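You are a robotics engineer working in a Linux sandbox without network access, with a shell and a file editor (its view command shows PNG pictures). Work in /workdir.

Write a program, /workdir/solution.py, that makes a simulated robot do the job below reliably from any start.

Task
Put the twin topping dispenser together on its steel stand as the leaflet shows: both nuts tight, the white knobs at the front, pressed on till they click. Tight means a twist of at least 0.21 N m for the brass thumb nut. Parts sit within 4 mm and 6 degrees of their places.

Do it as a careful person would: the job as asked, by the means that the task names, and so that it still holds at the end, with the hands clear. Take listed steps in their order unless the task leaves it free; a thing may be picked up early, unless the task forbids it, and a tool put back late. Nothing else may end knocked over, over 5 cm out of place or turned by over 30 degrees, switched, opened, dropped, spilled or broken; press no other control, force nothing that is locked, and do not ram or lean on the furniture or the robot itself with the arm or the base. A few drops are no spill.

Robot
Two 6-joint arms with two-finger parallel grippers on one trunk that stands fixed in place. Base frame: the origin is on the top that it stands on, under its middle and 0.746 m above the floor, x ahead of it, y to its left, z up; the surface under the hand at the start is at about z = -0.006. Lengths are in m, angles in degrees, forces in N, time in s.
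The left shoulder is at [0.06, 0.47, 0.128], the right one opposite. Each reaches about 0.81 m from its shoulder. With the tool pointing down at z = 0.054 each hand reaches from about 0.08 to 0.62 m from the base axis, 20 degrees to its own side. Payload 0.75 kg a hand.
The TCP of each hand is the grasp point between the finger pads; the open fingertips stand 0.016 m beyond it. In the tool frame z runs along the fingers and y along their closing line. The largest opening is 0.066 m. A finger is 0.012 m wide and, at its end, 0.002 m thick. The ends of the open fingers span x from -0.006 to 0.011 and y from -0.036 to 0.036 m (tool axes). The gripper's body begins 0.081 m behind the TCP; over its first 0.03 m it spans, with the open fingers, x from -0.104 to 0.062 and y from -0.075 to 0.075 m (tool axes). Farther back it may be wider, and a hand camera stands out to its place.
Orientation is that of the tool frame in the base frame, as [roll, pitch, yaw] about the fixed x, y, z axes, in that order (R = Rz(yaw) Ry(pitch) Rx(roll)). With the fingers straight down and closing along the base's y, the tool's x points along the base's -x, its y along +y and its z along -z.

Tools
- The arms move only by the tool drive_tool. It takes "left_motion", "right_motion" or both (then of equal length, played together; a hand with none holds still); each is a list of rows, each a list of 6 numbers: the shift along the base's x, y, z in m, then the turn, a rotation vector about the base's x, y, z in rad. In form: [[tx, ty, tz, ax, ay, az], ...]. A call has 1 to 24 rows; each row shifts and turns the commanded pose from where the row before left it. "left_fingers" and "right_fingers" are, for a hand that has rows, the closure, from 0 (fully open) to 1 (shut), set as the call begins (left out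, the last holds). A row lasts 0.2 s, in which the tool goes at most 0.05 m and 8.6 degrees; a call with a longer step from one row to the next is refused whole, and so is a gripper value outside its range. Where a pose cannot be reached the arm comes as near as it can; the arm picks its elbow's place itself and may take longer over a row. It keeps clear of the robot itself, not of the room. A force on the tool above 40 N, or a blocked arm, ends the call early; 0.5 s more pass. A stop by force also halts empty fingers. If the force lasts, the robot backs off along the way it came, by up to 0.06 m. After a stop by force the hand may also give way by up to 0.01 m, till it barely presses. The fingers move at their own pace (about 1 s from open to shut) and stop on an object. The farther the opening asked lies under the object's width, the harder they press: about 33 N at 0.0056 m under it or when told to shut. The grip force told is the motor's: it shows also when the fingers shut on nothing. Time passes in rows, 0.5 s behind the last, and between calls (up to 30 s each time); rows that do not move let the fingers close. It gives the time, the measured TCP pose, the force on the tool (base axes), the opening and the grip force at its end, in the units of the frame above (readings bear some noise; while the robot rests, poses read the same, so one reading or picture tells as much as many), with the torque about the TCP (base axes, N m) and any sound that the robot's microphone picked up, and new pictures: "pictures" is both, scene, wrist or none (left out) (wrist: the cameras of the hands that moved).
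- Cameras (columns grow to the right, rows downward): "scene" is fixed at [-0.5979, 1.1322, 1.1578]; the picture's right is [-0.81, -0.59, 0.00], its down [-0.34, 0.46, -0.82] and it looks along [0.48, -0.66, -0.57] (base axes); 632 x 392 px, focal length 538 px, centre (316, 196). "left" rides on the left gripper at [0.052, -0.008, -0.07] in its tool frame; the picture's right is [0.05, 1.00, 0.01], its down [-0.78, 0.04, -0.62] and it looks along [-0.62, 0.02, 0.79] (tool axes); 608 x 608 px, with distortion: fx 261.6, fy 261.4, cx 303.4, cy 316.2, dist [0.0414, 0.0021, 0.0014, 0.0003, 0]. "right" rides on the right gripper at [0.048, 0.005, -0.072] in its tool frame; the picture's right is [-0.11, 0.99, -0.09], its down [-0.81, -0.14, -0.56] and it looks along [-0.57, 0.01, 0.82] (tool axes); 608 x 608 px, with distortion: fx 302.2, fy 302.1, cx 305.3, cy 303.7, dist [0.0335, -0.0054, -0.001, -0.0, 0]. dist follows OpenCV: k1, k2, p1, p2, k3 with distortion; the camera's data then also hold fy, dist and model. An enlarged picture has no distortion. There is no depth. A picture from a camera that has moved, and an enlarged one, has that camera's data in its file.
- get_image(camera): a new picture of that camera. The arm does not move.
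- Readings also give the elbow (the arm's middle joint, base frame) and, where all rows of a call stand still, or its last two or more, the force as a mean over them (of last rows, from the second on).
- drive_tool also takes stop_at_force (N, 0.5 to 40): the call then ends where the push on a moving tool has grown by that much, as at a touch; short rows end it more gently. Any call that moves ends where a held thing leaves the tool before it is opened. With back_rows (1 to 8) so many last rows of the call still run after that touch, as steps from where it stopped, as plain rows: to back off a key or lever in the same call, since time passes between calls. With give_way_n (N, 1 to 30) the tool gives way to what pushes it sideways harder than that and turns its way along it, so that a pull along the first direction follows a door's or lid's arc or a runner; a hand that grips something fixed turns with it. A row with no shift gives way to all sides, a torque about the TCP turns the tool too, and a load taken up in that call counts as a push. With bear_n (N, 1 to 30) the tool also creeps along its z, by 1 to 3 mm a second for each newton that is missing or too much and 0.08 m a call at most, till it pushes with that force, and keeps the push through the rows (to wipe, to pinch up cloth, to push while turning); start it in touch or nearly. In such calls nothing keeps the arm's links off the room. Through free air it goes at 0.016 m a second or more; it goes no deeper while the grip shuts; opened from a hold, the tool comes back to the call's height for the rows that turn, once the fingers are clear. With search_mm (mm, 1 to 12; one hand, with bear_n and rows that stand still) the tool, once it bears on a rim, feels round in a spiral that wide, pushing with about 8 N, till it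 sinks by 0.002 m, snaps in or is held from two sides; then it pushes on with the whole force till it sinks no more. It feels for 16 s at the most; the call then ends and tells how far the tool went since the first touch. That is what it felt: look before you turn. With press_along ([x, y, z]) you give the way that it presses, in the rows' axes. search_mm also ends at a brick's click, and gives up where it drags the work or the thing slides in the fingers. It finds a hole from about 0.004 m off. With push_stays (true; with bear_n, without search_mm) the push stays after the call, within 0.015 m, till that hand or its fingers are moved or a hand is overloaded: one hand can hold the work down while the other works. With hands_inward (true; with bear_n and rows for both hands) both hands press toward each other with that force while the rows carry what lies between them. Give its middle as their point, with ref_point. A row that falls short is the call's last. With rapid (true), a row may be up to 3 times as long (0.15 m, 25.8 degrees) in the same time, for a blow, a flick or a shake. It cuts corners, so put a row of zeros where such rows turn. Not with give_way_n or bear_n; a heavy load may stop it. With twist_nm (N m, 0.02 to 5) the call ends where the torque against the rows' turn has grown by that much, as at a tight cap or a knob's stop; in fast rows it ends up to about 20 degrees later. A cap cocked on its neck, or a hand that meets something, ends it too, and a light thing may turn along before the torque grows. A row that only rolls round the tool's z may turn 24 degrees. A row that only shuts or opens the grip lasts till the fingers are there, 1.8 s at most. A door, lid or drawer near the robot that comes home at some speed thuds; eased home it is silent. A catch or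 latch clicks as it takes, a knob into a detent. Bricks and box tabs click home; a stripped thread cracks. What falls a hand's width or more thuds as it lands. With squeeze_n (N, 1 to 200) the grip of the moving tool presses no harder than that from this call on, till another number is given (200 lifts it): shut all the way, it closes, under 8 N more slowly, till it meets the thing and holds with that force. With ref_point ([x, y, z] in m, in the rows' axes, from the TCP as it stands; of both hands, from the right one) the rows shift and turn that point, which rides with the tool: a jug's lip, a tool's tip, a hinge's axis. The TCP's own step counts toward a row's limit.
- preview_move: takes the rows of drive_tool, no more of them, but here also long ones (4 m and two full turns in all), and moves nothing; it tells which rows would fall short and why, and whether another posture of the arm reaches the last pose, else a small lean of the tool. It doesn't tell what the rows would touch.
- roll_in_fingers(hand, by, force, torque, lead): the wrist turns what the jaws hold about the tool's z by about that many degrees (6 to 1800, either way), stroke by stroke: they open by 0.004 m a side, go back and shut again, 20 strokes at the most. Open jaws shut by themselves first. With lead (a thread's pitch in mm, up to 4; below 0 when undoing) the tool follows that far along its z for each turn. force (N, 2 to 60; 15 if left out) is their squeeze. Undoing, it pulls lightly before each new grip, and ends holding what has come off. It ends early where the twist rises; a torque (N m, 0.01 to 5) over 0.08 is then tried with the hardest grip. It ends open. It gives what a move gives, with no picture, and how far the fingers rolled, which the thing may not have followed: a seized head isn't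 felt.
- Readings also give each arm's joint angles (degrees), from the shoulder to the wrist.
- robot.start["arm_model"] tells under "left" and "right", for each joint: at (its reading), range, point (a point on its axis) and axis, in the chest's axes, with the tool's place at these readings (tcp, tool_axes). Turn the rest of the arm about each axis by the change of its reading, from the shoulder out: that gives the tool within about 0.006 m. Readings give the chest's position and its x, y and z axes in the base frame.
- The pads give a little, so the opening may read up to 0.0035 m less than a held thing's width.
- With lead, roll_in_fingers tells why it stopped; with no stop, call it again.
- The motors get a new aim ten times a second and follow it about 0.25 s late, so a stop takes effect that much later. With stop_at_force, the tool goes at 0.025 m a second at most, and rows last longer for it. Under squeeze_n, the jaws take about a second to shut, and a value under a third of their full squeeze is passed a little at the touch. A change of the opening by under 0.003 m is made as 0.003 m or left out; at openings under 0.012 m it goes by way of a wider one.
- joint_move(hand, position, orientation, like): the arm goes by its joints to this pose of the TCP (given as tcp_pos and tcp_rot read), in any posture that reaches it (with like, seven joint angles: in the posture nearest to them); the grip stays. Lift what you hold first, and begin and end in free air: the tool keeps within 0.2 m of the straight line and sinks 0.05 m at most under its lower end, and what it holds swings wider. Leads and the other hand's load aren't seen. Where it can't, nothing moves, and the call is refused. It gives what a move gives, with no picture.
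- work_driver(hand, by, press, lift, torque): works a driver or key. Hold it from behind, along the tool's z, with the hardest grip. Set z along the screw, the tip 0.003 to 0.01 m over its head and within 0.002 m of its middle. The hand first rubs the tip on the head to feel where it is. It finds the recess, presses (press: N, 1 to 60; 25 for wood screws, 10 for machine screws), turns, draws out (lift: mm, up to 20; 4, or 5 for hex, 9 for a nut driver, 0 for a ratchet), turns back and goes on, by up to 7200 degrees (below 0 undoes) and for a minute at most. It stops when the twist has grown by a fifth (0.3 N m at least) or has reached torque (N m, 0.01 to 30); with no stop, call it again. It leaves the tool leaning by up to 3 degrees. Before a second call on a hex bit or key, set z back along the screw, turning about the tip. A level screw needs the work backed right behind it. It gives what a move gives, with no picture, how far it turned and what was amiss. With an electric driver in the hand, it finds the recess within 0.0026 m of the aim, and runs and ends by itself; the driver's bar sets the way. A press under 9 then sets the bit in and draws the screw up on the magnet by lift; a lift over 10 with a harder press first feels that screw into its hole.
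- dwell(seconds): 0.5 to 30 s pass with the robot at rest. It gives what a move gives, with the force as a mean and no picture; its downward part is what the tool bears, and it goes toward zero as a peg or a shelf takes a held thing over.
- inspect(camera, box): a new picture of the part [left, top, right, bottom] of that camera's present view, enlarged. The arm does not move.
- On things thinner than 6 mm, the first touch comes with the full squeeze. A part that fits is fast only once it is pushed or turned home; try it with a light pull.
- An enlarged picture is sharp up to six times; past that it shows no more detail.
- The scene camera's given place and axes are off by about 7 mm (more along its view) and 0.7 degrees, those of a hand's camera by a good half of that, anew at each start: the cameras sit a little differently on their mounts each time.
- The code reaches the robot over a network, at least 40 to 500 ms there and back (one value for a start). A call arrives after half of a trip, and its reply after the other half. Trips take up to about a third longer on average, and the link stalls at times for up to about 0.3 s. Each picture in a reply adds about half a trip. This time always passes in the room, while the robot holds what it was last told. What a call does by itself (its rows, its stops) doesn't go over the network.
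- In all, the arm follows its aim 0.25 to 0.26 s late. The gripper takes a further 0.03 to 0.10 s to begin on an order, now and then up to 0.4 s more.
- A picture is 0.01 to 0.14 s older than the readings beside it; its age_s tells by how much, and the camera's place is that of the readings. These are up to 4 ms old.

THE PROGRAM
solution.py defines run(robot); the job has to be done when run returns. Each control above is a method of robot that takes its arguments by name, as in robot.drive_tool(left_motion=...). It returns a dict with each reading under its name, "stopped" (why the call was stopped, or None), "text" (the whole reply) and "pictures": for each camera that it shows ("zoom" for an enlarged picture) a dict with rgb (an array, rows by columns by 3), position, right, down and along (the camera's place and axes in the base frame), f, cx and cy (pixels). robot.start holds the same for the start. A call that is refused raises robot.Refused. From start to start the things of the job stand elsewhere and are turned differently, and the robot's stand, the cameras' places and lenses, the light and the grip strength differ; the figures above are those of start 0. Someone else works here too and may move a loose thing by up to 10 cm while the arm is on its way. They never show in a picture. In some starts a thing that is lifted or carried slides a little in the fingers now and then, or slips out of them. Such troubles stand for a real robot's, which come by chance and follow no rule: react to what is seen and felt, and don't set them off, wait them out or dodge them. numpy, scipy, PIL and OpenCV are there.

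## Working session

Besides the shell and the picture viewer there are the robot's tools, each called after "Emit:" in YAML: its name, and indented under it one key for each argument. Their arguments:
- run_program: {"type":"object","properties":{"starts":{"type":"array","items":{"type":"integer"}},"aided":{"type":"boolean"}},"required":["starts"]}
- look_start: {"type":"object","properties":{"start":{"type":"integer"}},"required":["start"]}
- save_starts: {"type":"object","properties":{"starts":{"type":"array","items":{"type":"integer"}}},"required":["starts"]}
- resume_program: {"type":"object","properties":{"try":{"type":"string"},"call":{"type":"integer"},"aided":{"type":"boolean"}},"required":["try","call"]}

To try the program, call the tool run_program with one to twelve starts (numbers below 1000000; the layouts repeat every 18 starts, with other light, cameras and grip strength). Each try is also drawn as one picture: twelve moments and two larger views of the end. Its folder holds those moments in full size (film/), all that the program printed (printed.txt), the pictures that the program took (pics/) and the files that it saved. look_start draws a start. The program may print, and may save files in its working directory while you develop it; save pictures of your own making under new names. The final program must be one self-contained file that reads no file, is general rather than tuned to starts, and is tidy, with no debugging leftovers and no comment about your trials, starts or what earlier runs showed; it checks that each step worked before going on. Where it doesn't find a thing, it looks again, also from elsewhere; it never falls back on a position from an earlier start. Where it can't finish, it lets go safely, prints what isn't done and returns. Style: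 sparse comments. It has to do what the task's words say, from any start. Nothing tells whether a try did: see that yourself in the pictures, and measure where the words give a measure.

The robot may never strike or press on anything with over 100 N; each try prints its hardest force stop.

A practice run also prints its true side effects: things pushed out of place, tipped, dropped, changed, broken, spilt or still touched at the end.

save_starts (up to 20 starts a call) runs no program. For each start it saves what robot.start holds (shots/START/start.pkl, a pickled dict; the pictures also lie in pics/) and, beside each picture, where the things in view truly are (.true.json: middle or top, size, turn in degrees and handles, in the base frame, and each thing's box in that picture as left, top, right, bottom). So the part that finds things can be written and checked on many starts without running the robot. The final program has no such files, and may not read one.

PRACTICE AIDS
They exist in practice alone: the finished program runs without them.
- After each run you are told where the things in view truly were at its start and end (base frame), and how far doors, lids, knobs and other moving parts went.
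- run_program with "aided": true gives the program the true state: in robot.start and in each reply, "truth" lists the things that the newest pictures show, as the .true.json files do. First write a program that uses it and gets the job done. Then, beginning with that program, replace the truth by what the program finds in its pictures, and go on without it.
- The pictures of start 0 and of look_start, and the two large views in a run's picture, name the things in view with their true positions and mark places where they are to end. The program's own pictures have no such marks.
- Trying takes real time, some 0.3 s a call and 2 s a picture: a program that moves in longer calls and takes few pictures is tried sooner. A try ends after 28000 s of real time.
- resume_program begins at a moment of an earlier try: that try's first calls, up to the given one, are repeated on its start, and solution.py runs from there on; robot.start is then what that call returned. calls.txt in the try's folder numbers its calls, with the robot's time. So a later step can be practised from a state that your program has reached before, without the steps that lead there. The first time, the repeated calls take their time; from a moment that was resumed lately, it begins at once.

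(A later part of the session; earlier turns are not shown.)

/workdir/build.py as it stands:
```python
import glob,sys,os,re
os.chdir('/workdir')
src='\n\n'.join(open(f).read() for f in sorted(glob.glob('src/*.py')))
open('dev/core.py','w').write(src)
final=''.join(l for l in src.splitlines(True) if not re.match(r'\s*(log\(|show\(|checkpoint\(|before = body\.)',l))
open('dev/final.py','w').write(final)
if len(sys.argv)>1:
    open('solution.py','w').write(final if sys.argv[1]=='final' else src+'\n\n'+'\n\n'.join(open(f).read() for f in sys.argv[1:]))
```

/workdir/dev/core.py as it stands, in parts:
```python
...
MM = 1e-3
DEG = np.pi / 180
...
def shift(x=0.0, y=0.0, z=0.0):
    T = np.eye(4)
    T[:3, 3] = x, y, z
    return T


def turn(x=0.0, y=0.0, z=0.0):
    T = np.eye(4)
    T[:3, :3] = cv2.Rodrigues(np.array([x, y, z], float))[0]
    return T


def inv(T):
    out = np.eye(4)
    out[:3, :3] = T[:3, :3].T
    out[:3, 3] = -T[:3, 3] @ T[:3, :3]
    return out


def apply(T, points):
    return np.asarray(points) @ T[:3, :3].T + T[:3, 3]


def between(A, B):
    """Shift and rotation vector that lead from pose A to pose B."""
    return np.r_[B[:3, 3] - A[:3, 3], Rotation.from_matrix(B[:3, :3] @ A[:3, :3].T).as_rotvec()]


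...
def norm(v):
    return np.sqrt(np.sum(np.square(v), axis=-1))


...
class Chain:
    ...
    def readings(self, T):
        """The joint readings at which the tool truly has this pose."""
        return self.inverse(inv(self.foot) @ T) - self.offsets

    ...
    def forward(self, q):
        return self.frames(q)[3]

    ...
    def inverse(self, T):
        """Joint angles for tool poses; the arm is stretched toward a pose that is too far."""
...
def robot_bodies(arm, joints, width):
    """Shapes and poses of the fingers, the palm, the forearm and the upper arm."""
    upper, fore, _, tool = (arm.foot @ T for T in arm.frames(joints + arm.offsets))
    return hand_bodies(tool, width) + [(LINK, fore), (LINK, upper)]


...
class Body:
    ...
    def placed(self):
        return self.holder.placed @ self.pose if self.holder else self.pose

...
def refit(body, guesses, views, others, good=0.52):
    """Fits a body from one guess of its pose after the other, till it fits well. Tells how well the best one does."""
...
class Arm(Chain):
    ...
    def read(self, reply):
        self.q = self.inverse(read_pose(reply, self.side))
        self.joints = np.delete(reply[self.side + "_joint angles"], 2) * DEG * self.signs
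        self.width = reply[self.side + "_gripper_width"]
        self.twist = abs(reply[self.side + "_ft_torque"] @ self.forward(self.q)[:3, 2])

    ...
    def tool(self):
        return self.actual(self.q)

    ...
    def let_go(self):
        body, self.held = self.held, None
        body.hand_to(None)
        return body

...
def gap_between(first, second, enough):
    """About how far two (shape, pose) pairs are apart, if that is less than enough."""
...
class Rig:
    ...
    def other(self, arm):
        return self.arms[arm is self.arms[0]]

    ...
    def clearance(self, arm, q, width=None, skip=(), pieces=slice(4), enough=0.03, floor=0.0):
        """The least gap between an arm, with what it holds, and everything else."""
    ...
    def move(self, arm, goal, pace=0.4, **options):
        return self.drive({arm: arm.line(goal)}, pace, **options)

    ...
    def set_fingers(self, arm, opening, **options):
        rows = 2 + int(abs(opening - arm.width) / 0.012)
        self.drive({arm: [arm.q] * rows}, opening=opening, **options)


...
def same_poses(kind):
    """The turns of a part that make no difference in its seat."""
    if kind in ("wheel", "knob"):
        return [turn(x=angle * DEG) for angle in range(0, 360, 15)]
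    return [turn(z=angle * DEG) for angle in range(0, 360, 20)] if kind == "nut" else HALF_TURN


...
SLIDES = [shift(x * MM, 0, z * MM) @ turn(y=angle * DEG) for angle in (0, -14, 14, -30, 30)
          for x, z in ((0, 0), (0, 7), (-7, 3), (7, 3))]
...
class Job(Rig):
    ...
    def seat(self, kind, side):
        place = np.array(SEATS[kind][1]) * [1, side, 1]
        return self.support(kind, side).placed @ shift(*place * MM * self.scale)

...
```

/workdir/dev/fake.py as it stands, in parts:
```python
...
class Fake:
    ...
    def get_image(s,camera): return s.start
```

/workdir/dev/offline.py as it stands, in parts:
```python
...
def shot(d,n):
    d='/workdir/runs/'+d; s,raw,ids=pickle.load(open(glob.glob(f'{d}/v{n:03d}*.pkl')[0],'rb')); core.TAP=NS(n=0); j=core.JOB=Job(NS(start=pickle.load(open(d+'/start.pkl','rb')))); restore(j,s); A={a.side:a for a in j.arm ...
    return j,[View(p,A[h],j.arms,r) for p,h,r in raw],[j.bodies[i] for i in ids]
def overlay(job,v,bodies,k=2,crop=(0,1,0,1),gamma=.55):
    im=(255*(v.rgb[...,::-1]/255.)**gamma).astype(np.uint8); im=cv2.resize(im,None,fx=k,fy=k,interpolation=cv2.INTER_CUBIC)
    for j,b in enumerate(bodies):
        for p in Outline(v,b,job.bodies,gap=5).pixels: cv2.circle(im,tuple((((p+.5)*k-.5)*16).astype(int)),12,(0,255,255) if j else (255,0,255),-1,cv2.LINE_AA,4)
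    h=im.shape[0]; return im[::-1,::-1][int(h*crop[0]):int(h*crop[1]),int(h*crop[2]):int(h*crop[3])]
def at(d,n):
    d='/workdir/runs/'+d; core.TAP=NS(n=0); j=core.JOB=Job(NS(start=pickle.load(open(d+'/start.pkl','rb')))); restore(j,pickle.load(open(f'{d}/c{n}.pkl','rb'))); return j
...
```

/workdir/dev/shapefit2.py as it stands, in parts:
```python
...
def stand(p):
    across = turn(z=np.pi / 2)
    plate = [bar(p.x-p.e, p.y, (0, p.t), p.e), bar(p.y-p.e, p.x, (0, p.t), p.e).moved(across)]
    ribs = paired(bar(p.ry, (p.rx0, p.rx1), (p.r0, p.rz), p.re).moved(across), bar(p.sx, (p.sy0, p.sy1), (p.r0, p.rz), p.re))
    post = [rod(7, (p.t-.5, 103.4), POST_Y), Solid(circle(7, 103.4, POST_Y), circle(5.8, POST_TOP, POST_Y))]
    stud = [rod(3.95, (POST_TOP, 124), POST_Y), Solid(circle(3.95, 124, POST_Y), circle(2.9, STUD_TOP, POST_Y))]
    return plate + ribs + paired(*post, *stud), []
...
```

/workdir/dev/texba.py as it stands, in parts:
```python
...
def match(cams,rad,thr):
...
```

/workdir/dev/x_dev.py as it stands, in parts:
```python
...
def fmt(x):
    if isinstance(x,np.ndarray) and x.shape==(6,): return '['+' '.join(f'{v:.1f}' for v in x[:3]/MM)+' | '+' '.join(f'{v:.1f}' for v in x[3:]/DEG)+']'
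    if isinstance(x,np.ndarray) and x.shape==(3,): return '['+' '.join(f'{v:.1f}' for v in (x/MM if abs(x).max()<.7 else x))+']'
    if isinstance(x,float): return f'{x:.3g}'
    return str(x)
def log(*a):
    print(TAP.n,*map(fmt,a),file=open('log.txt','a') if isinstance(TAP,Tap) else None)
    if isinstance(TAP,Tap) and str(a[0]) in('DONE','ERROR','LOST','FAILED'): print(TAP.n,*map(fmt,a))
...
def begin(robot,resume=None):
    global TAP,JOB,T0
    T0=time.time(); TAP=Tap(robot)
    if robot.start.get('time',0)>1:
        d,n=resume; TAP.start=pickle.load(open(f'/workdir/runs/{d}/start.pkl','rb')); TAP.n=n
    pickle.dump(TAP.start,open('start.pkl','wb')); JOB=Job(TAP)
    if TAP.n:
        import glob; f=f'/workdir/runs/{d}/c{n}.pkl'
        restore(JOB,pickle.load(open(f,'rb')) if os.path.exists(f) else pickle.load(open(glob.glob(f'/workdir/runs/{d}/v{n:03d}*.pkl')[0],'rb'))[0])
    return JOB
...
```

View /tmp/m.png

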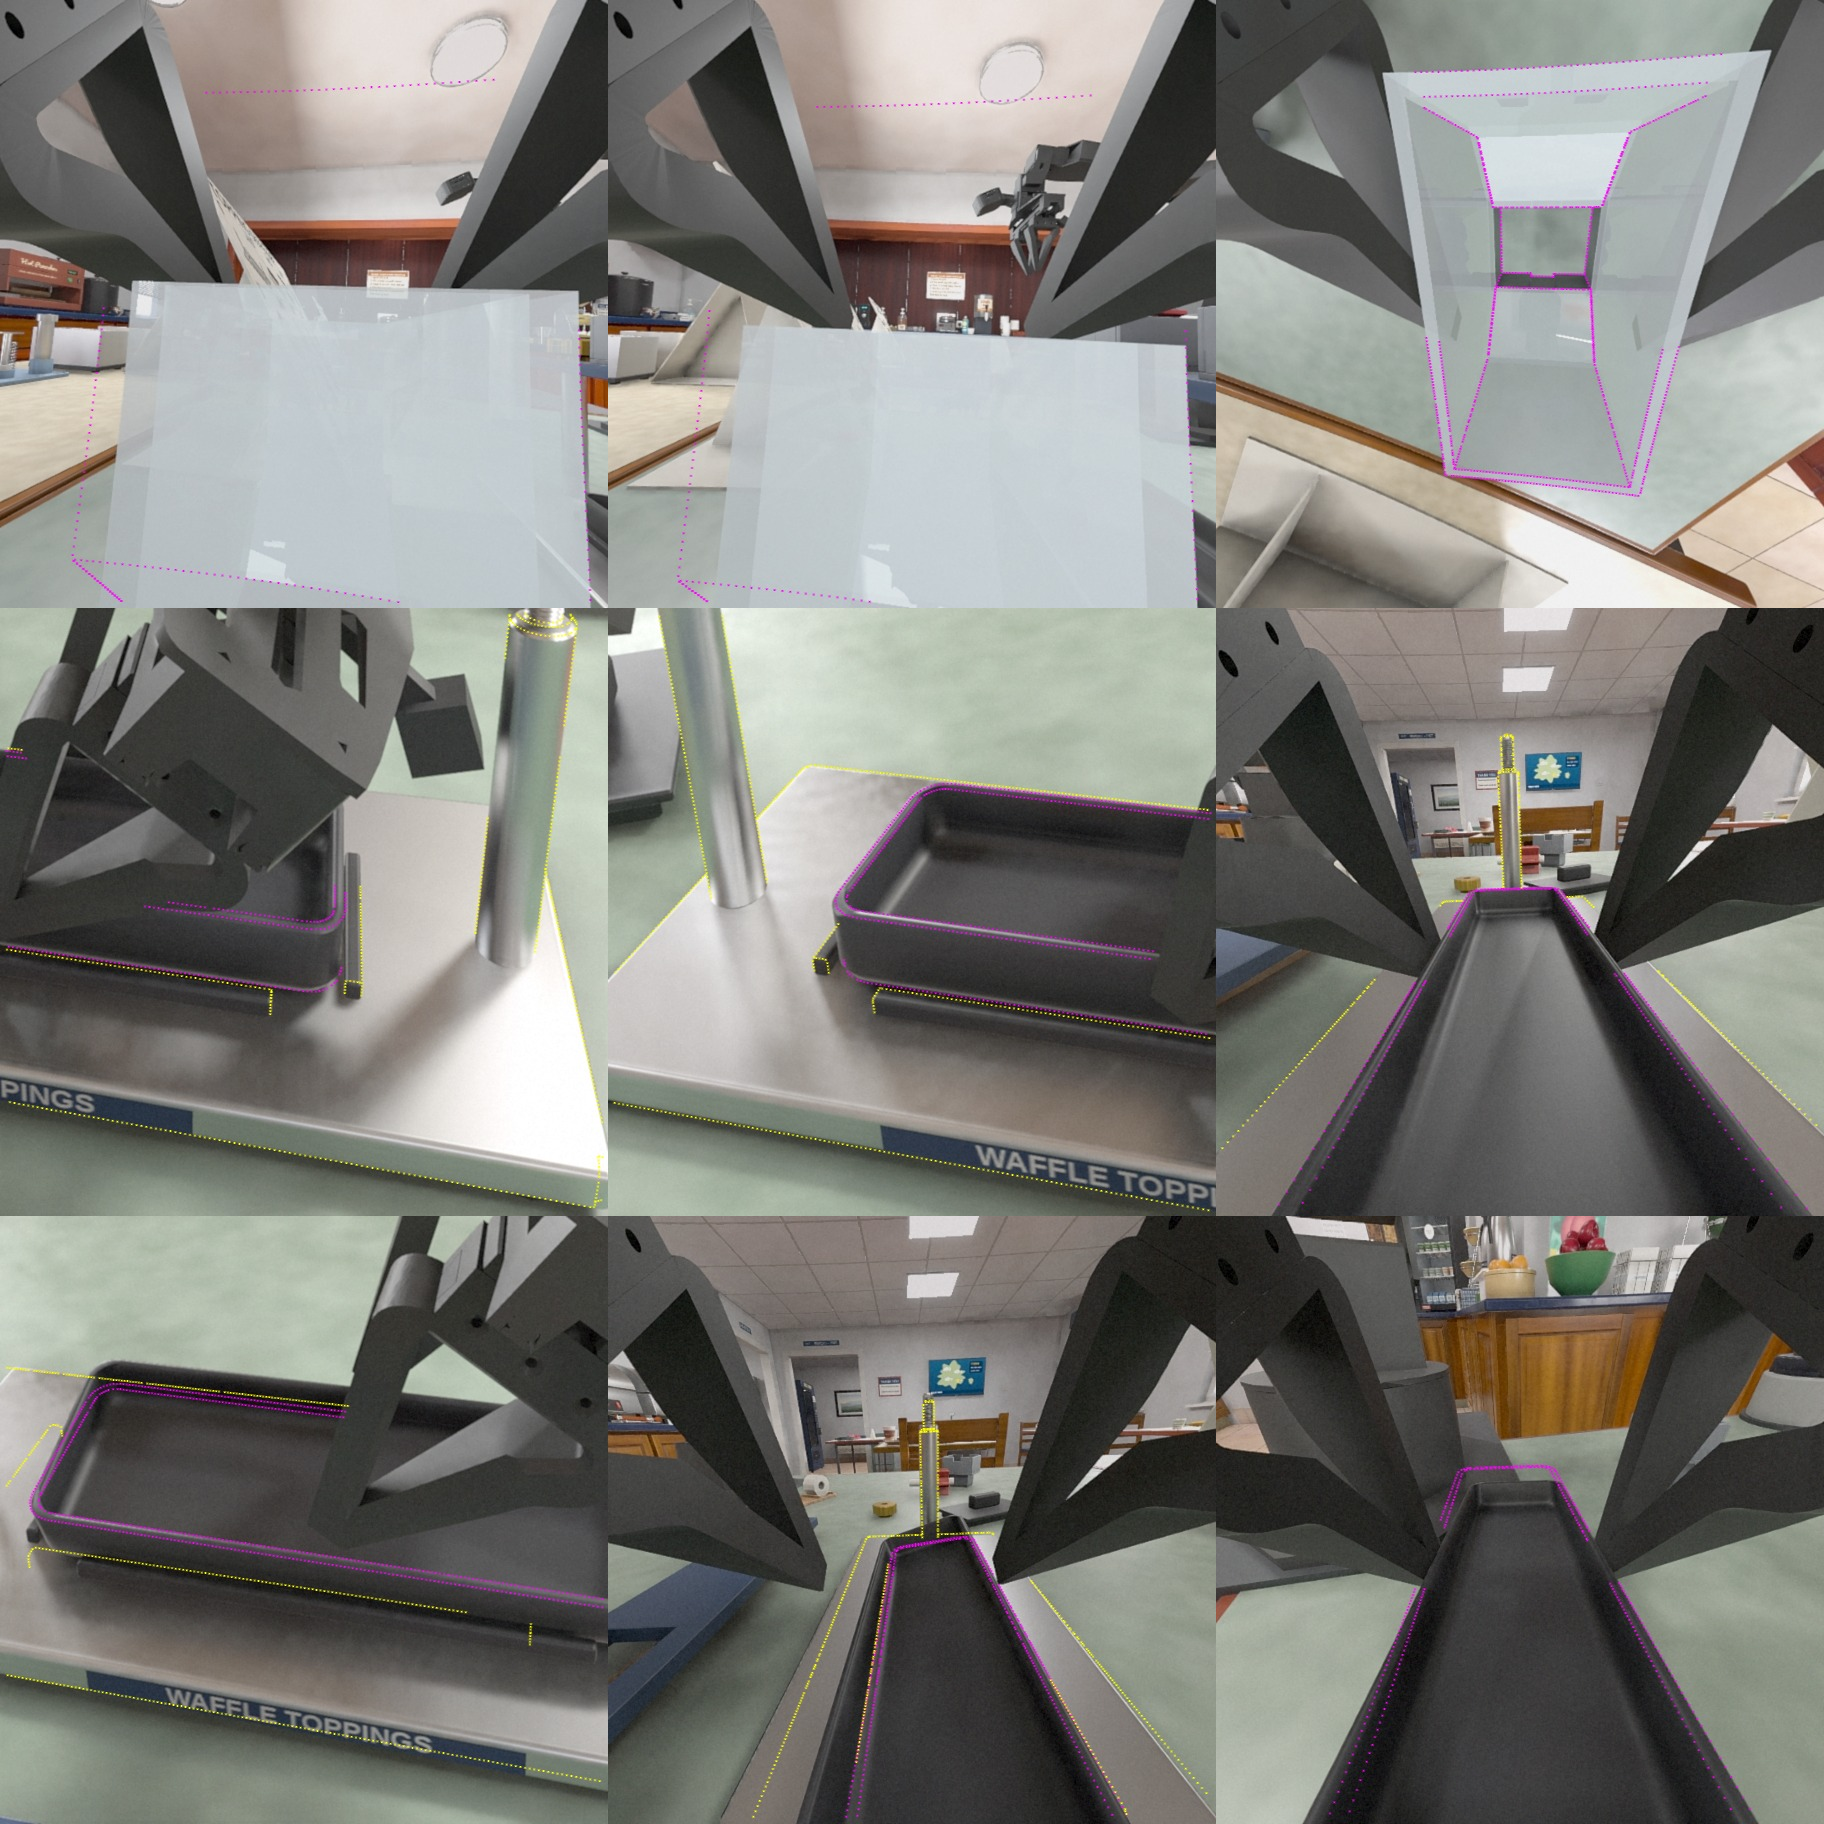

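```bash
cd /workdir/dev; cat t_moved.py; cat > t_b.py <<'E'
from offline import *
j,V,B=shot('072_start125',100); a=[a for a in j.arms if a.held][0]; b=a.let_go()
for ang in (-40,-20,0,20,40):
    print(ang,[round(1e3*j.clearance(a,a.readings(a.tool@turn(y=ang*DEG)@shift(z=-d)@turn(y=-ang*DEG)),.06,(b,),pieces=slice(2,4))) for d in (0,.01,.02,.03,.04,.05)],a.grip.depth)
j,V,B=shot('072_start130',944); a=j.arms[1]
R=robot_bodies(a,a.q,a.width); print(sorted((round(gap_between(r,(o.shape,o.placed),.03)*1e3),i,o.kind) for i,r in enumerate(R[:4]) for o in j.bodies)[:4], j.clearance(a,a.q))
o=j.arms[0]; print(sorted((round(gap_between(r,s,.05)*1e3),i,k) for i,r in enumerate(R[:4]) for k,s in enumerate(robot_bodies(o,o.q,o.width)))[:3])
for d,n in (('072_start126',663),('072_start126',675),('072_start125',75)):
    j,V,B=shot(d,n); b=B[0]; p=b.pose
    s=refit(b,[T@p for T in SLIDES],V,j.bodies); print(s,core.fmt(between(p,b.pose)))
E
python3 t_b.py
```

```text
from offline import *
cv2.setNumThreads(1)
L={}
for f in sorted(glob.glob('/workdir/runs/0[3-9]*_start*/c3[57].pkl')):
    d=f.split('/')[-2]; s=pickle.load(open(f,'rb'))
    if len(s['bodies'])==16 and 'kr' in s: L[int(d.split('start')[1])%18]=(d,int(f[-6:-4]))
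def staged(j):
    """(job at that part's turn, body, side)"""
    for a in j.arms: a.q=a.posture(*PARKED)
    for kind in SEATS:
        while j.open_sides(kind):
            b,side,chain=j.choose(kind); yield j,b,side,bool(chain); j=j.imagined(b,side)
def cases(i,n):
    rng=np.random.default_rng(i)
    for j,b,side,ok in staged(at(*L[i])):
        old=b.pose; k=0
        if not ok or b.kind in('knob','bridge'): continue
        for _ in range(40):
            b.pose=shift(*direction(rng.uniform(0,7),0)*rng.uniform(.06,.1))@old@turn(z=rng.uniform(-.2,.2))
            P=apply(b.pose,b.shape.corners)
            if P[:,0].min()<-.05 or P[:,0].max()>.74 or abs(P[:,1]).max()>.62: continue
            if min(gap_between((b.shape,b.pose),x,.02) for x in [(o.shape,o.placed) for o in j.bodies if o is not b]+j.fixtures+j.rests)<.01: continue
            yield j,b,side; k+=1
            if k==n: break
        b.pose=old
if __name__=='__main__':
    bad=[]; N=0
    for i in sorted(L)[int(sys.argv[1])::2]:
        for j,b,side in cases(i,5):
            N+=1
            if not j.plan(b,side)[0]:
                k=copy.copy(j); k.bodies=[o for o in j.bodies if o is b or o in j.built.values() or o.kind=='leaflet']
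                alone=bool(k.plan(b,side)[0])
                print(i,b.kind,(b.pose[:2,3]*1e3).round(),round(heading(b.pose)/DEG),'needs room' if alone else 'STUCK',flush=True)
                if not alone: bad.append((i,b.kind,side,b.pose))
    print(N,len(bad)); pickle.dump(bad,open(f'/tmp/bad{sys.argv[1]}.pkl','wb'))
-40 [30, 30, 30, 30, 30, 30] 0.024204360312058235
-20 [30, 30, 30, 30, 30, 30] 0.024204360312058235
0 [30, 30, 30, 30, 30, 30] 0.024204360312058235
20 [30, 30, 30, 30, 30, 30] 0.024204360312058235
40 [30, 30, 30, 30, 30, 30] 0.024204360312058235
[(25, 0, 'hopper'), (25, 1, 'hopper'), (30, 0, 'bridge'), (30, 0, 'chute')] -0.0030554283399107395
[(-3, 2, 1), (16, 3, 2), (21, 2, 2)]
0 refit [0.28, 0.33, 0.13, 0.33, 0.19, 0.27, 0.1, 0.36, 0.11, 0.17, 0.12, 0.23, 0.34, 0.33, 0.17, 0.38, 0.26, 0.15, 0.24, 0.2]
0.38342937192718035 [-34.2 -1.8 41.8 | -0.2 -29.2 -1.1]
0 refit [0.24, 0.37, 0.16, 0.42, 0.23, 0.24, 0.1, 0.3, 0.16, 0.14, 0.13, 0.19, 0.39, 0.32, 0.16, 0.37, 0.31, 0.17, 0.2, 0.16]
0.4228877423139337 [9.1 0.9 3.9 | -0.0 0.2 0.1]
0 refit [0.64, 0.64, 0.63]
0.6384692117899224 [1.1 -1.6 2.5 | 1.7 4.5 2.0]
```

```bash
cd /workdir; cat > dev/x_b125.py <<'E'
def run(robot):
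    job=begin(robot,('072_start125',100)); arm=[a for a in job.arms if a.held][0]; b=arm.let_go(); w=job.other(arm); ims=[]
    def look(tag):
        r=job.robot.get_image(camera=w.side); ims.append(r['pictures'][w.side]['rgb'][::-1,::-1,::-1][130:530,100:500])
        log(tag,arm.tool[:3,3],arm.width,job.reply[arm.side+'_force'],between(arm.forward(arm.q),arm.aim),[(t['name'][-5:],t['centre']) for t in r['truth'] if 'stand' in t['name'] or 'dish' in t['name']] if isinstance(r['truth'],list) else str(r['truth'])[:300])
    look('held'); log('lean',np.arccos(-arm.tool[2,2])/DEG, apply(inv(job.stand.pose),arm.tool[:3,3]), apply(inv(job.stand.pose),apply(arm.tool,(.066,0,-.1))))
    job.set_fingers(arm,.0588); look('open'); T=arm.tool
    for d in (.01,.02,.03,.045):
        job.move(arm,T@shift(z=-d)); look(d)
    cv2.imwrite('m.png',np.vstack([np.hstack(ims[:3]),np.hstack(ims[3:])]))
    print(open('log.txt').read())
E
python3 build.py dev/x_dev.py dev/x_b125.py
```

```text
(no output)
```

Emit:
resume_program:
  try: "072_start125"
  call: 100
  aided: true

```text
start 125: the program ran to its end; ended at 257 s after 11 calls; force stops 0; side effects: topping dish is still touched; picture: runs/073_start125/film.png
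truly, at the start (base frame, m): spill dish middle [0.225, -0.396, 0.005], turned -10.0 degrees; dispenser bridge middle [0.264, 0.091, 0.012], turned 90.0 degrees; topping chute middle [0.465, 0.457, 0.021], turned -31.0 degrees; paddle wheel middle [0.41, 0.396, 0.014], turned -92.0 degrees; topping hopper middle [0.669, 0.18, 0.053], turned -146.0 degrees; hopper lid middle [0.459, 0.272, 0.009], turned 119.0 degrees; topping chute middle [0.102, -0.246, 0.021], turned -95.0 degrees; paddle wheel middle [0.45, -0.143, 0.014], turned -111.0 degrees; topping hopper middle [0.473, -0.25, 0.053], turned 13.0 degrees; hopper lid middle [0.525, 0.026, 0.009], turned 24.0 degrees; brass thumb nut middle [0.347, 0.286, 0.003], turned -63.0 degrees; paddle knob middle [0.234, 0.396, 0.016], turned -118.0 degrees; brass thumb nut middle [0.174, -0.093, 0.003], turned -97.0 degrees; paddle knob middle [0.203, 0.334, 0.016], turned 64.0 degrees; dispenser stand middle [0.392, 0.068, 0.053], turned -91.0 degrees; bridge rest middle [0.264, 0.075, 0.002], turned -94.0 degrees
truly, at the end (base frame, m): spill dish middle [0.393, 0.067, 0.018], turned -91.0 degrees; dispenser bridge middle [0.264, 0.091, 0.012], turned 90.0 degrees; topping chute middle [0.465, 0.457, 0.021], turned -31.0 degrees; paddle wheel middle [0.41, 0.396, 0.014], turned -92.0 degrees; topping hopper middle [0.669, 0.18, 0.053], turned -146.0 degrees; hopper lid middle [0.459, 0.272, 0.009], turned 119.0 degrees; topping chute middle [0.102, -0.246, 0.021], turned -95.0 degrees; paddle wheel middle [0.45, -0.143, 0.014], turned -111.0 degrees; topping hopper middle [0.473, -0.25, 0.053], turned 13.0 degrees; hopper lid middle [0.146, 0.001, 0.009], turned -30.0 degrees; brass thumb nut middle [0.347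, 0.286, 0.003], turned -63.0 degrees; paddle knob middle [0.234, 0.396, 0.016], turned -118.0 degrees; brass thumb nut middle [0.174, -0.093, 0.003], turned -97.0 degrees; paddle knob middle [0.203, 0.334, 0.016], turned 64.0 degrees; dispenser stand middle [0.392, 0.068, 0.053], turned -91.0 degrees; bridge rest middle [0.264, 0.075, 0.002], turned -94.0 degrees
101 held [312.4 12.7 134.2] 0.03 [3.0, -8.5, -2.0] [-11.3 -4.4 14.9 | -2.2 0.3 -0.7] [(' dish', [0.393, 0.067, 0.018]), ('stand', [0.392, 0.068, 0.053])]
101 lean 53.8 [-70.8 -41.1 137.6] [-106.5 -6.0 246.5]
103 open [222.0 29.4 195.4] 0.0586 [0.4, -0.7, 1.5] [75.1 -21.2 -46.4 | -125.9 16.1 125.3] [(' dish', [0.393, 0.067, 0.018]), ('stand', [0.392, 0.068, 0.053])]
105 0.01 [213.7 30.1 201.2] 0.0586 [0.1, 5.8, -0.1] [75.9 -20.3 -46.7 | -125.5 16.8 125.5] [(' dish', [0.393, 0.067, 0.018]), ('stand', [0.392, 0.068, 0.053])]
107 0.02 [217.4 24.8 211.7] 0.0586 [-0.2, -2.6, -3.6] [78.0 -18.9 -32.9 | 116.4 -21.5 -135.4] [(' dish', [0.393, 0.067, 0.018]), ('stand', [0.392, 0.068, 0.053])]
109 0.03 [202.1 18.1 220.9] 0.0586 [0.0, 8.6, -2.2] [75.9 -21.8 -45.1 | -122.6 23.4 128.2] [(' dish', [0.393, 0.067, 0.018]), ('stand', [0.392, 0.068, 0.053])]
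111 0.045 [201.2 16.5 232.9] 0.0586 [0.7, 10.6, -4.0] [76.1 -22.3 -45.2 | -128.5 17.0 123.4] [(' dish', [0.393, 0.067, 0.018]), ('stand', [0.392, 0.068, 0.053])]
```

```bash
cd /workdir/dev; sed -i 's/v{n:03d}\*/v{n:03d}_*/' offline.py x_dev.py; python3 t_b.py | head -5
```

```text
-40 [0, -2, -9, -8, -1, -1] 0.02814863098786772
-20 [0, -2, -10, -12, -4, 0] 0.02814863098786772
0 [0, 0, -2, -12, -11, -5] 0.02814863098786772
20 [0, -4, 0, -2, -1, -8] 0.02814863098786772
40 [0, -1, 0, 0, 1, 7] 0.02814863098786772
```

```bash
cd /workdir/dev; cat > t_b.py <<'E'
from offline import *
j=at('072_start126',670); a=j.arms[0]; b=a.held
print('q',a.q/DEG,'joints',a.joints/DEG,'aim',a.inverse(a.aim)/DEG, a.lags/DEG)
for T in same_poses('hopper'):
    pose=j.seat('hopper',1)@T; g=shift(z=.01*j.scale+.022)@pose@inv(b.pose); print(a.readings(g)/DEG, core.fmt(between(a.tool,g)))
print(j.reply['left_force'],j.reply['text'][-300:])
R=robot_bodies(a,a.q,a.width)+[(b.shape,b.placed)]; print(sorted((round(gap_between(r,(o.shape,o.placed),.05)*1e3),i,o.kind) for i,r in enumerate(R) for o in j.bodies if o is not b)[:4])
print(b.placed[:3,3],j.seat('hopper',1)[:3,3])
E
python3 t_b.py
```

```text
q [-74.72  27.75  56.21  60.95  84.06 -80.5 ] joints [-74.7  27.7  56.3  61.   84.1 -80.5] aim [-75.29  28.75  57.18  59.16  84.27 -80.11] [[-0.57 -0.    0.38 -1.8   0.09  0.33]
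 [-0.35  1.    0.98 -1.74  0.21  0.39]]
[-43.44  57.58  11.1  -68.47 138.28  90.91] [-3.0 0.5 -20.8 | -3.8 2.9 179.6]
[-75.18  28.83  57.12  59.19  84.54 -80.14] [-6.2 -3.9 -20.8 | 2.0 2.3 -0.4]
[2.0, 4.4, 15.6] 328
right_grasp_force: 0.0
right_joint angles: [6.5, -18.4, 0.0, 100.9, 0.1, 97.1, -3.5]
right_elbow: [0.022, -0.4741, 0.4308]
left joints allow a turn about the tool's z of: [250.0, -90.0]
chest position: [-0.0001, -0.0, 0.1281]
chest axes: [[1.0, 0.0, 0.0002], [0.0, 1.0, 0.0], [-0.0002, 0.0, 1.0]]
[(18, 5, 'wheel'), (40, 5, 'chute'), (50, 0, 'bridge'), (50, 0, 'chute')]
[0.37 0.   0.19] [0.36 0.   0.14]
```

```bash
cd /workdir/dev; cat > t_b.py <<'E'
from offline import *
core.log=lambda *a:None
ims=[]
for d,n in (('072_start126',663),('072_start126',675)):
    j,V,B=shot(d,n); b=B[0]; p=b.pose; a=b.holder; P=b.placed; R=[]
    for z in range(0,28,4):
        s=refit(b,[inv(a.tool)@shift(z=-z*MM)@a.tool@p],V,j.bodies); print(n,z,round(s,2),core.fmt(between(P,b.placed))); R.append((s,b.pose))
    b.pose=max(R,key=lambda r:r[0])[1]; ims.append(overlay(j,V[0],[b],1))
cv2.imwrite('/tmp/m.png',np.hstack(ims))
E
python3 t_b.py; cd ..; python3 - <<'E'
import re,glob,numpy as np
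for f in sorted(glob.glob('runs/0[3-7]*_start*/log.txt')):
    kind=None
    for l in open(f):
        m=re.match(r'\d+ == (\w+) (\w+|-1).*',l)
        if m: kind=' '.join(l.split()[2:9])
        m=re.match(r'(\d+) (held|measure) \[([^\]]*)\](.*)',l)
        if m:
            v=np.array([float(x) for x in m[3].replace('|','').split()])
            if np.linalg.norm(v[:3])>5.5 or np.linalg.norm(v[3:])>6 or (m[2]=='held' and float(m[4])<.33): print(f[5:-8],m[1],kind,m[2],m[3],m[4][-38:])
E
```

```text
663 0 0.28 [0.4 0.6 -0.1 | 0.3 -0.2 0.0]
663 4 0.34 [0.0 0.6 -5.7 | 0.3 -0.2 -0.5]
663 8 0.48 [-2.0 -2.0 -10.6 | -1.1 0.6 -1.6]
663 12 0.48 [-1.2 1.0 -11.6 | 0.4 -0.2 -3.2]
663 16 0.55 [-1.0 0.6 -18.1 | 0.1 -0.1 -2.0]
663 20 0.52 [-0.8 0.1 -20.5 | -0.1 0.0 -1.0]
663 24 0.44 [-0.2 0.6 -24.6 | 0.1 -0.1 -0.1]
675 0 0.24 [-0.6 -0.3 -0.4 | -0.4 0.3 -0.8]
675 4 0.34 [-0.1 -0.1 -6.2 | -0.0 0.0 -0.0]
675 8 0.43 [0.6 0.1 -9.3 | -0.1 0.1 1.1]
675 12 0.37 [-1.7 -1.4 -12.2 | -1.0 0.8 -1.0]
675 16 0.52 [2.1 1.0 -16.5 | 0.2 -0.2 2.9]
675 20 0.49 [1.6 0.8 -19.0 | 0.2 -0.2 2.1]
675 24 0.39 [-0.4 -0.2 -22.6 | -0.3 0.3 -0.3]
031_start3 336 wheel 1 left 0 lean 10 0.0262 measure 2.8 1.9 0.3 | 4.9 -8.2 2.4 0.1 0.5 -0.2] [0.64, 0.63, 0.58, 0.65]
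031_start3 340 wheel 1 left 0 lean 10 0.0262 measure 1.5 1.9 0.4 | 3.7 -5.0 2.7 0.1 0.1 -0.4] [0.59, 0.66, 0.26, 0.41]
033_start0 359 wheel -1 right 0 lean 10 0.0261 measure -0.6 -5.1 0.9 | -12.8 0.3 0.3 4] [0.7, 0.71, 0.65, 0.75, 0.72, 0.61]
033_start0 427 wheel 1 left 0 lean 10 0.0261 measure 0.4 -2.2 4.1 | -9.7 -1.4 -0.4 2] [0.71, 0.73, 0.63, 0.74, 0.7, 0.52]
033_start0 674 knob 1 right 0 lean 60 0.0369 measure -2.5 -0.4 -1.1 | 0.9 -9.6 -3.8 2] [0.22, 0.38, 0.49, 0.18, 0.09, 0.0]
033_start1 420 wheel -1 right 0 lean 10 0.0244 held -2.6 2.7 2.4 | 5.4 3.7 -0.3  0.528
033_start1 532 hopper -1 right 0 lean 40 0.0563 measure -4.6 -1.6 -4.3 | -0.6 2.9 -0.2 .2] [0.71, 0.74, 0.79, 0.6, 0.68, 0.0]
033_start4 788 room knob knob right [140.0 -180.0 13.1] held 0.9 1.3 1.4 | 0.5 0.3 -2.3  0.27
033_start4 932 knob -1 right 0 lean 40 0.0348 held 0.5 -1.0 0.0 | 0.2 0.1 -0.3  0.0409
033_start5 421 wheel 1 left 0 lean 10 0.0236 held -1.0 3.4 2.5 | 6.3 2.5 -0.5  0.628
033_start8 606 hopper -1 right 0 lean 30 0.0551 measure -5.7 0.1 0.2 | 0.2 3.3 0.1 .1] [0.79, 0.78, 0.7, 0.44, 0.63, 0.0]
037_start11 476 hopper -1 right 0 lean 60 0.0596 measure -8.2 -5.4 -0.7 | -2.8 4.5 -0.1 5] [0.75, 0.71, 0.65, 0.67, 0.66, 0.0]
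037_start4 470 hopper -1 right 0 lean 70 0.0566 measure 8.0 -0.7 0.6 | -0.1 -4.2 -0.3 .1] [0.8, 0.78, 0.63, 0.7, 0.75, 0.39]
037_start8 594 hopper 1 right 0 lean 40 0.055 measure -6.2 -2.2 -0.7 | -1.4 3.6 0.1 0.0 0.1 -0.4] [0.76, 0.63, 0.78, 0.07]
037_start9 552 hopper -1 right 0 lean 20 0.0566 measure -5.2 2.4 1.3 | 1.3 2.0 -0.3 | 0.1 0.1 -0.5] [0.7, 0.37, 0.69, 0.0]
060_start15 675 wheel 1 left 0 lean 10 0.0261 held -1.3 1.8 1.4 | 4.5 4.0 -0.3  0.594
060_start16 644 hopper 1 left 0 lean 30 0.0545 measure -13.2 1.8 1.5 | 1.0 8.0 -0.1 .3] [0.72, 0.72, 0.62, 0.27, 0.4, 0.0]
060_start17 67 dish 0 right 0 lean 20 0.0518 held -0.1 2.4 1.5 | 0.9 -0.9 0.4  0.214
060_start17 78 dish 0 right 0 lean 20 0.0518 measure -1.1 -1.5 -2.6 | -11.9 0.4 -0.9 76, 0.61, 0.71, 0.76, 0.8, 0.67, 0.74]
064_start12 120 None held 0.4 -2.3 1.1 | -5.4 -2.9 0.8  0.609
065_start10 1030 hopper 1 left 0 lean 40 0.0567 measure 0.4 6.3 2.0 | 3.5 -0.3 0.2 -0.0 0.0 0.4] [0.75, 0.55, 0.65, 0.53]
065_start10 1048 hopper 1 left 0 lean 40 0.0567 measure -5.6 -1.1 -1.2 | -0.4 3.2 -0.8 .5] [0.7, 0.72, 0.55, 0.69, 0.67, 0.4]
065_start10 1354 lid 1 left 0 lean 40 0.0121 measure 4.8 0.4 -4.8 | -0.9 -0.7 -0.7 ] [0.77, 0.77, 0.58, 0.71, 0.75, 0.59]
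065_start11 809 wheel -1 right 0 lean 10 0.0259 measure -2.5 0.0 1.6 | 1.9 6.5 2.9 0.0 -0.1 0.0] [0.67, 0.59, 0.56, 0.57]
067_start108 52 dish 0 right 0 lean 0 0.00322 held -2.5 -0.1 -1.1 | -0.8 6.8 -0.2  0.648
067_start108 67 dish 0 right 0 lean 0 0.00322 measure -2.1 -2.3 -2.5 | -1.2 6.7 0.2 6, 0.55, 0.74, 0.72, 0.64, 0.68, 0.77]
067_start108 763 hopper 1 left 0 lean 60 0.0601 measure -5.9 1.0 1.7 | 0.5 3.1 -0.8 | 0.3 0.1 0.5] [0.72, 0.48, 0.72, 0.0]
067_start109 1004 lid 1 left 0 lean 20 0.0372 measure -0.3 0.2 -7.2 | -2.9 -0.1 -0.0 .0] [0.71, 0.73, 0.6, 0.67, 0.7, 0.57]
067_start110 50 dish 0 right 0 lean 10 0.0555 held -0.3 -0.8 -6.6 | -0.8 2.2 -0.0  0.681
067_start110 626 wheel 1 left 0 lean 10 0.0241 measure 0.4 -2.4 3.8 | -8.4 -0.8 -0.4 0.2] [0.39, 0.7, 0.66, 0.7, 0.7, 0.67]
067_start112 715 wheel 1 left 0 lean 10 0.0245 measure 0.8 4.9 0.5 | 9.9 -1.6 -0.6 ] [0.63, 0.63, 0.59, 0.59, 0.67, 0.59]
067_start112 771 hopper -1 right 0 lean 70 0.0565 measure 2.8 -3.1 -5.1 | -0.5 -1.3 -0.3 .2] [0.71, 0.6, 0.44, 0.64, 0.6, 0.46]
067_start113 54 dish 0 right 1 lean 30 0.0544 held 1.8 -1.3 -5.6 | -4.7 -7.0 0.5  0.751
067_start113 82 dish 0 right 0 lean 10 0.0544 measure -0.6 0.7 -6.0 | 0.2 0.5 0.6 64, 0.7, 0.79, 0.77, 0.69, 0.72, 0.71]
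067_start113 553 chute 1 left 0 lean 0 0.0447 held -2.8 0.2 -8.6 | 0.3 4.4 -0.3  0.552
068_start110 791 hopper 1 left 0 lean 75 0.0525 measure -0.2 -2.6 4.7 | -13.4 -0.5 -0.5  -0.1 0.0 0.2] [0.7, 0.71, 0.57, 0.55]
069_start112 641 wheel -1 right 0 lean 10 0.0245 measure -0.2 0.8 0.1 | 6.2 -0.1 0.9 0.2 0.2 -0.5] [0.68, 0.49, 0.66, 0.31]
069_start112 715 wheel 1 left 0 lean 10 0.0245 held -0.4 1.9 1.6 | 6.1 0.1 -0.8  0.622
069_start112 1048 knob 1 left 0 lean 60 0.0347 measure -0.2 0.9 -0.8 | -0.1 1.4 8.0 -0.0 0.1 -0.8] [0.34, 0.56, 0.19, 0.0]
069_start115 625 wheel 1 left 0 lean 10 0.0242 held -2.3 2.9 2.5 | 5.9 4.3 -0.5  0.566
069_start118 690 hopper 1 left 0 lean 40 0.0567 measure -5.3 0.4 -3.9 | 0.1 3.8 0.4 1] [0.75, 0.71, 0.57, 0.63, 0.65, 0.0]
069_start118 792 knob 1 left 0 lean 50 0.0348 measure 0.3 -2.0 -6.4 | -0.0 -2.5 2.6 .6] [0.65, 0.76, 0.6, 0.59, 0.6, 0.62]
070_start119 596 wheel 1 left 0 lean 10 0.0258 measure -0.3 -0.9 0.7 | -5.8 -0.1 -2.0  0.1 -0.0 0.1] [0.66, 0.7, 0.69, 0.74]
070_start122 222 bridge 0 right 0 lean 20 0.0536 measure -0.2 -1.7 -3.0 | 0.4 8.3 -0.3 1] [0.5, 0.52, 0.54, 0.57, 0.42, 0.63]
070_start122 227 bridge 0 right 0 lean 20 0.0536 measure 0.6 1.4 -4.2 | -0.6 -7.7 0.0 .2] [0.86, 0.86, 0.71, 0.7, 0.6, 0.71]
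072_start125 75 dish 0 right 0 lean 20 0.0518 held -0.2 -1.5 1.5 | -2.1 -5.8 1.8  0.37
072_start125 89 dish 0 right 0 lean 20 0.0518 measure 2.3 -2.2 -4.0 | -11.5 -2.0 -2.4 2, 0.63, 0.73, 0.71, 0.68, 0.63, 0.69]
072_start125 1019 knob -1 left 0 lean 50 0.0318 measure -1.9 0.6 0.5 | 0.4 9.8 -2.0 ] [0.64, 0.73, 0.54, 0.54, 0.62, 0.49]
072_start125 1144 lid -1 right 0 lean 40 0.0342 held -4.5 3.4 0.1 | -0.0 0.2 -0.1  0.563
072_start126 663 hopper 1 left 0 lean 60 0.0602 held 1.6 0.1 2.5 | 0.2 0.0 -0.4  0.269
072_start126 675 hopper 1 left 0 lean 60 0.0602 held -0.2 -0.6 -1.9 | -0.4 0.3 0.2  0.235
072_start126 868 hopper -1 right 0 lean 50 0.0602 measure -2.3 -1.7 -6.5 | -0.9 2.7 -0.5 .1] [0.75, 0.75, 0.52, 0.66, 0.7, 0.0]
072_start127 625 wheel -1 right 0 lean 10 0.0244 held -1.0 1.4 1.7 | 5.3 4.2 -1.3  0.601
072_start130 134 dish 0 right 1 lean 20 0.0566 held 0.0 -1.3 -6.9 | -0.6 -0.2 -0.4  0.73
072_start130 313 nut -1 right 0 lean 0 0.0303 measure -0.2 -1.2 -0.5 | -6.9 3.2 -0.0  0.0 -0.0 0.1] [0.7, 0.66, 0.54, 0.63]
072_start130 805 wheel -1 right 0 lean 10 0.0245 measure 0.4 -3.1 0.6 | -6.0 -0.6 0.4 .3] [0.7, 0.73, 0.5, 0.78, 0.71, 0.55]
073_start125 101 None held 312.4 12.7 134.2 8]), ('stand', [0.392, 0.068, 0.053])]
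```

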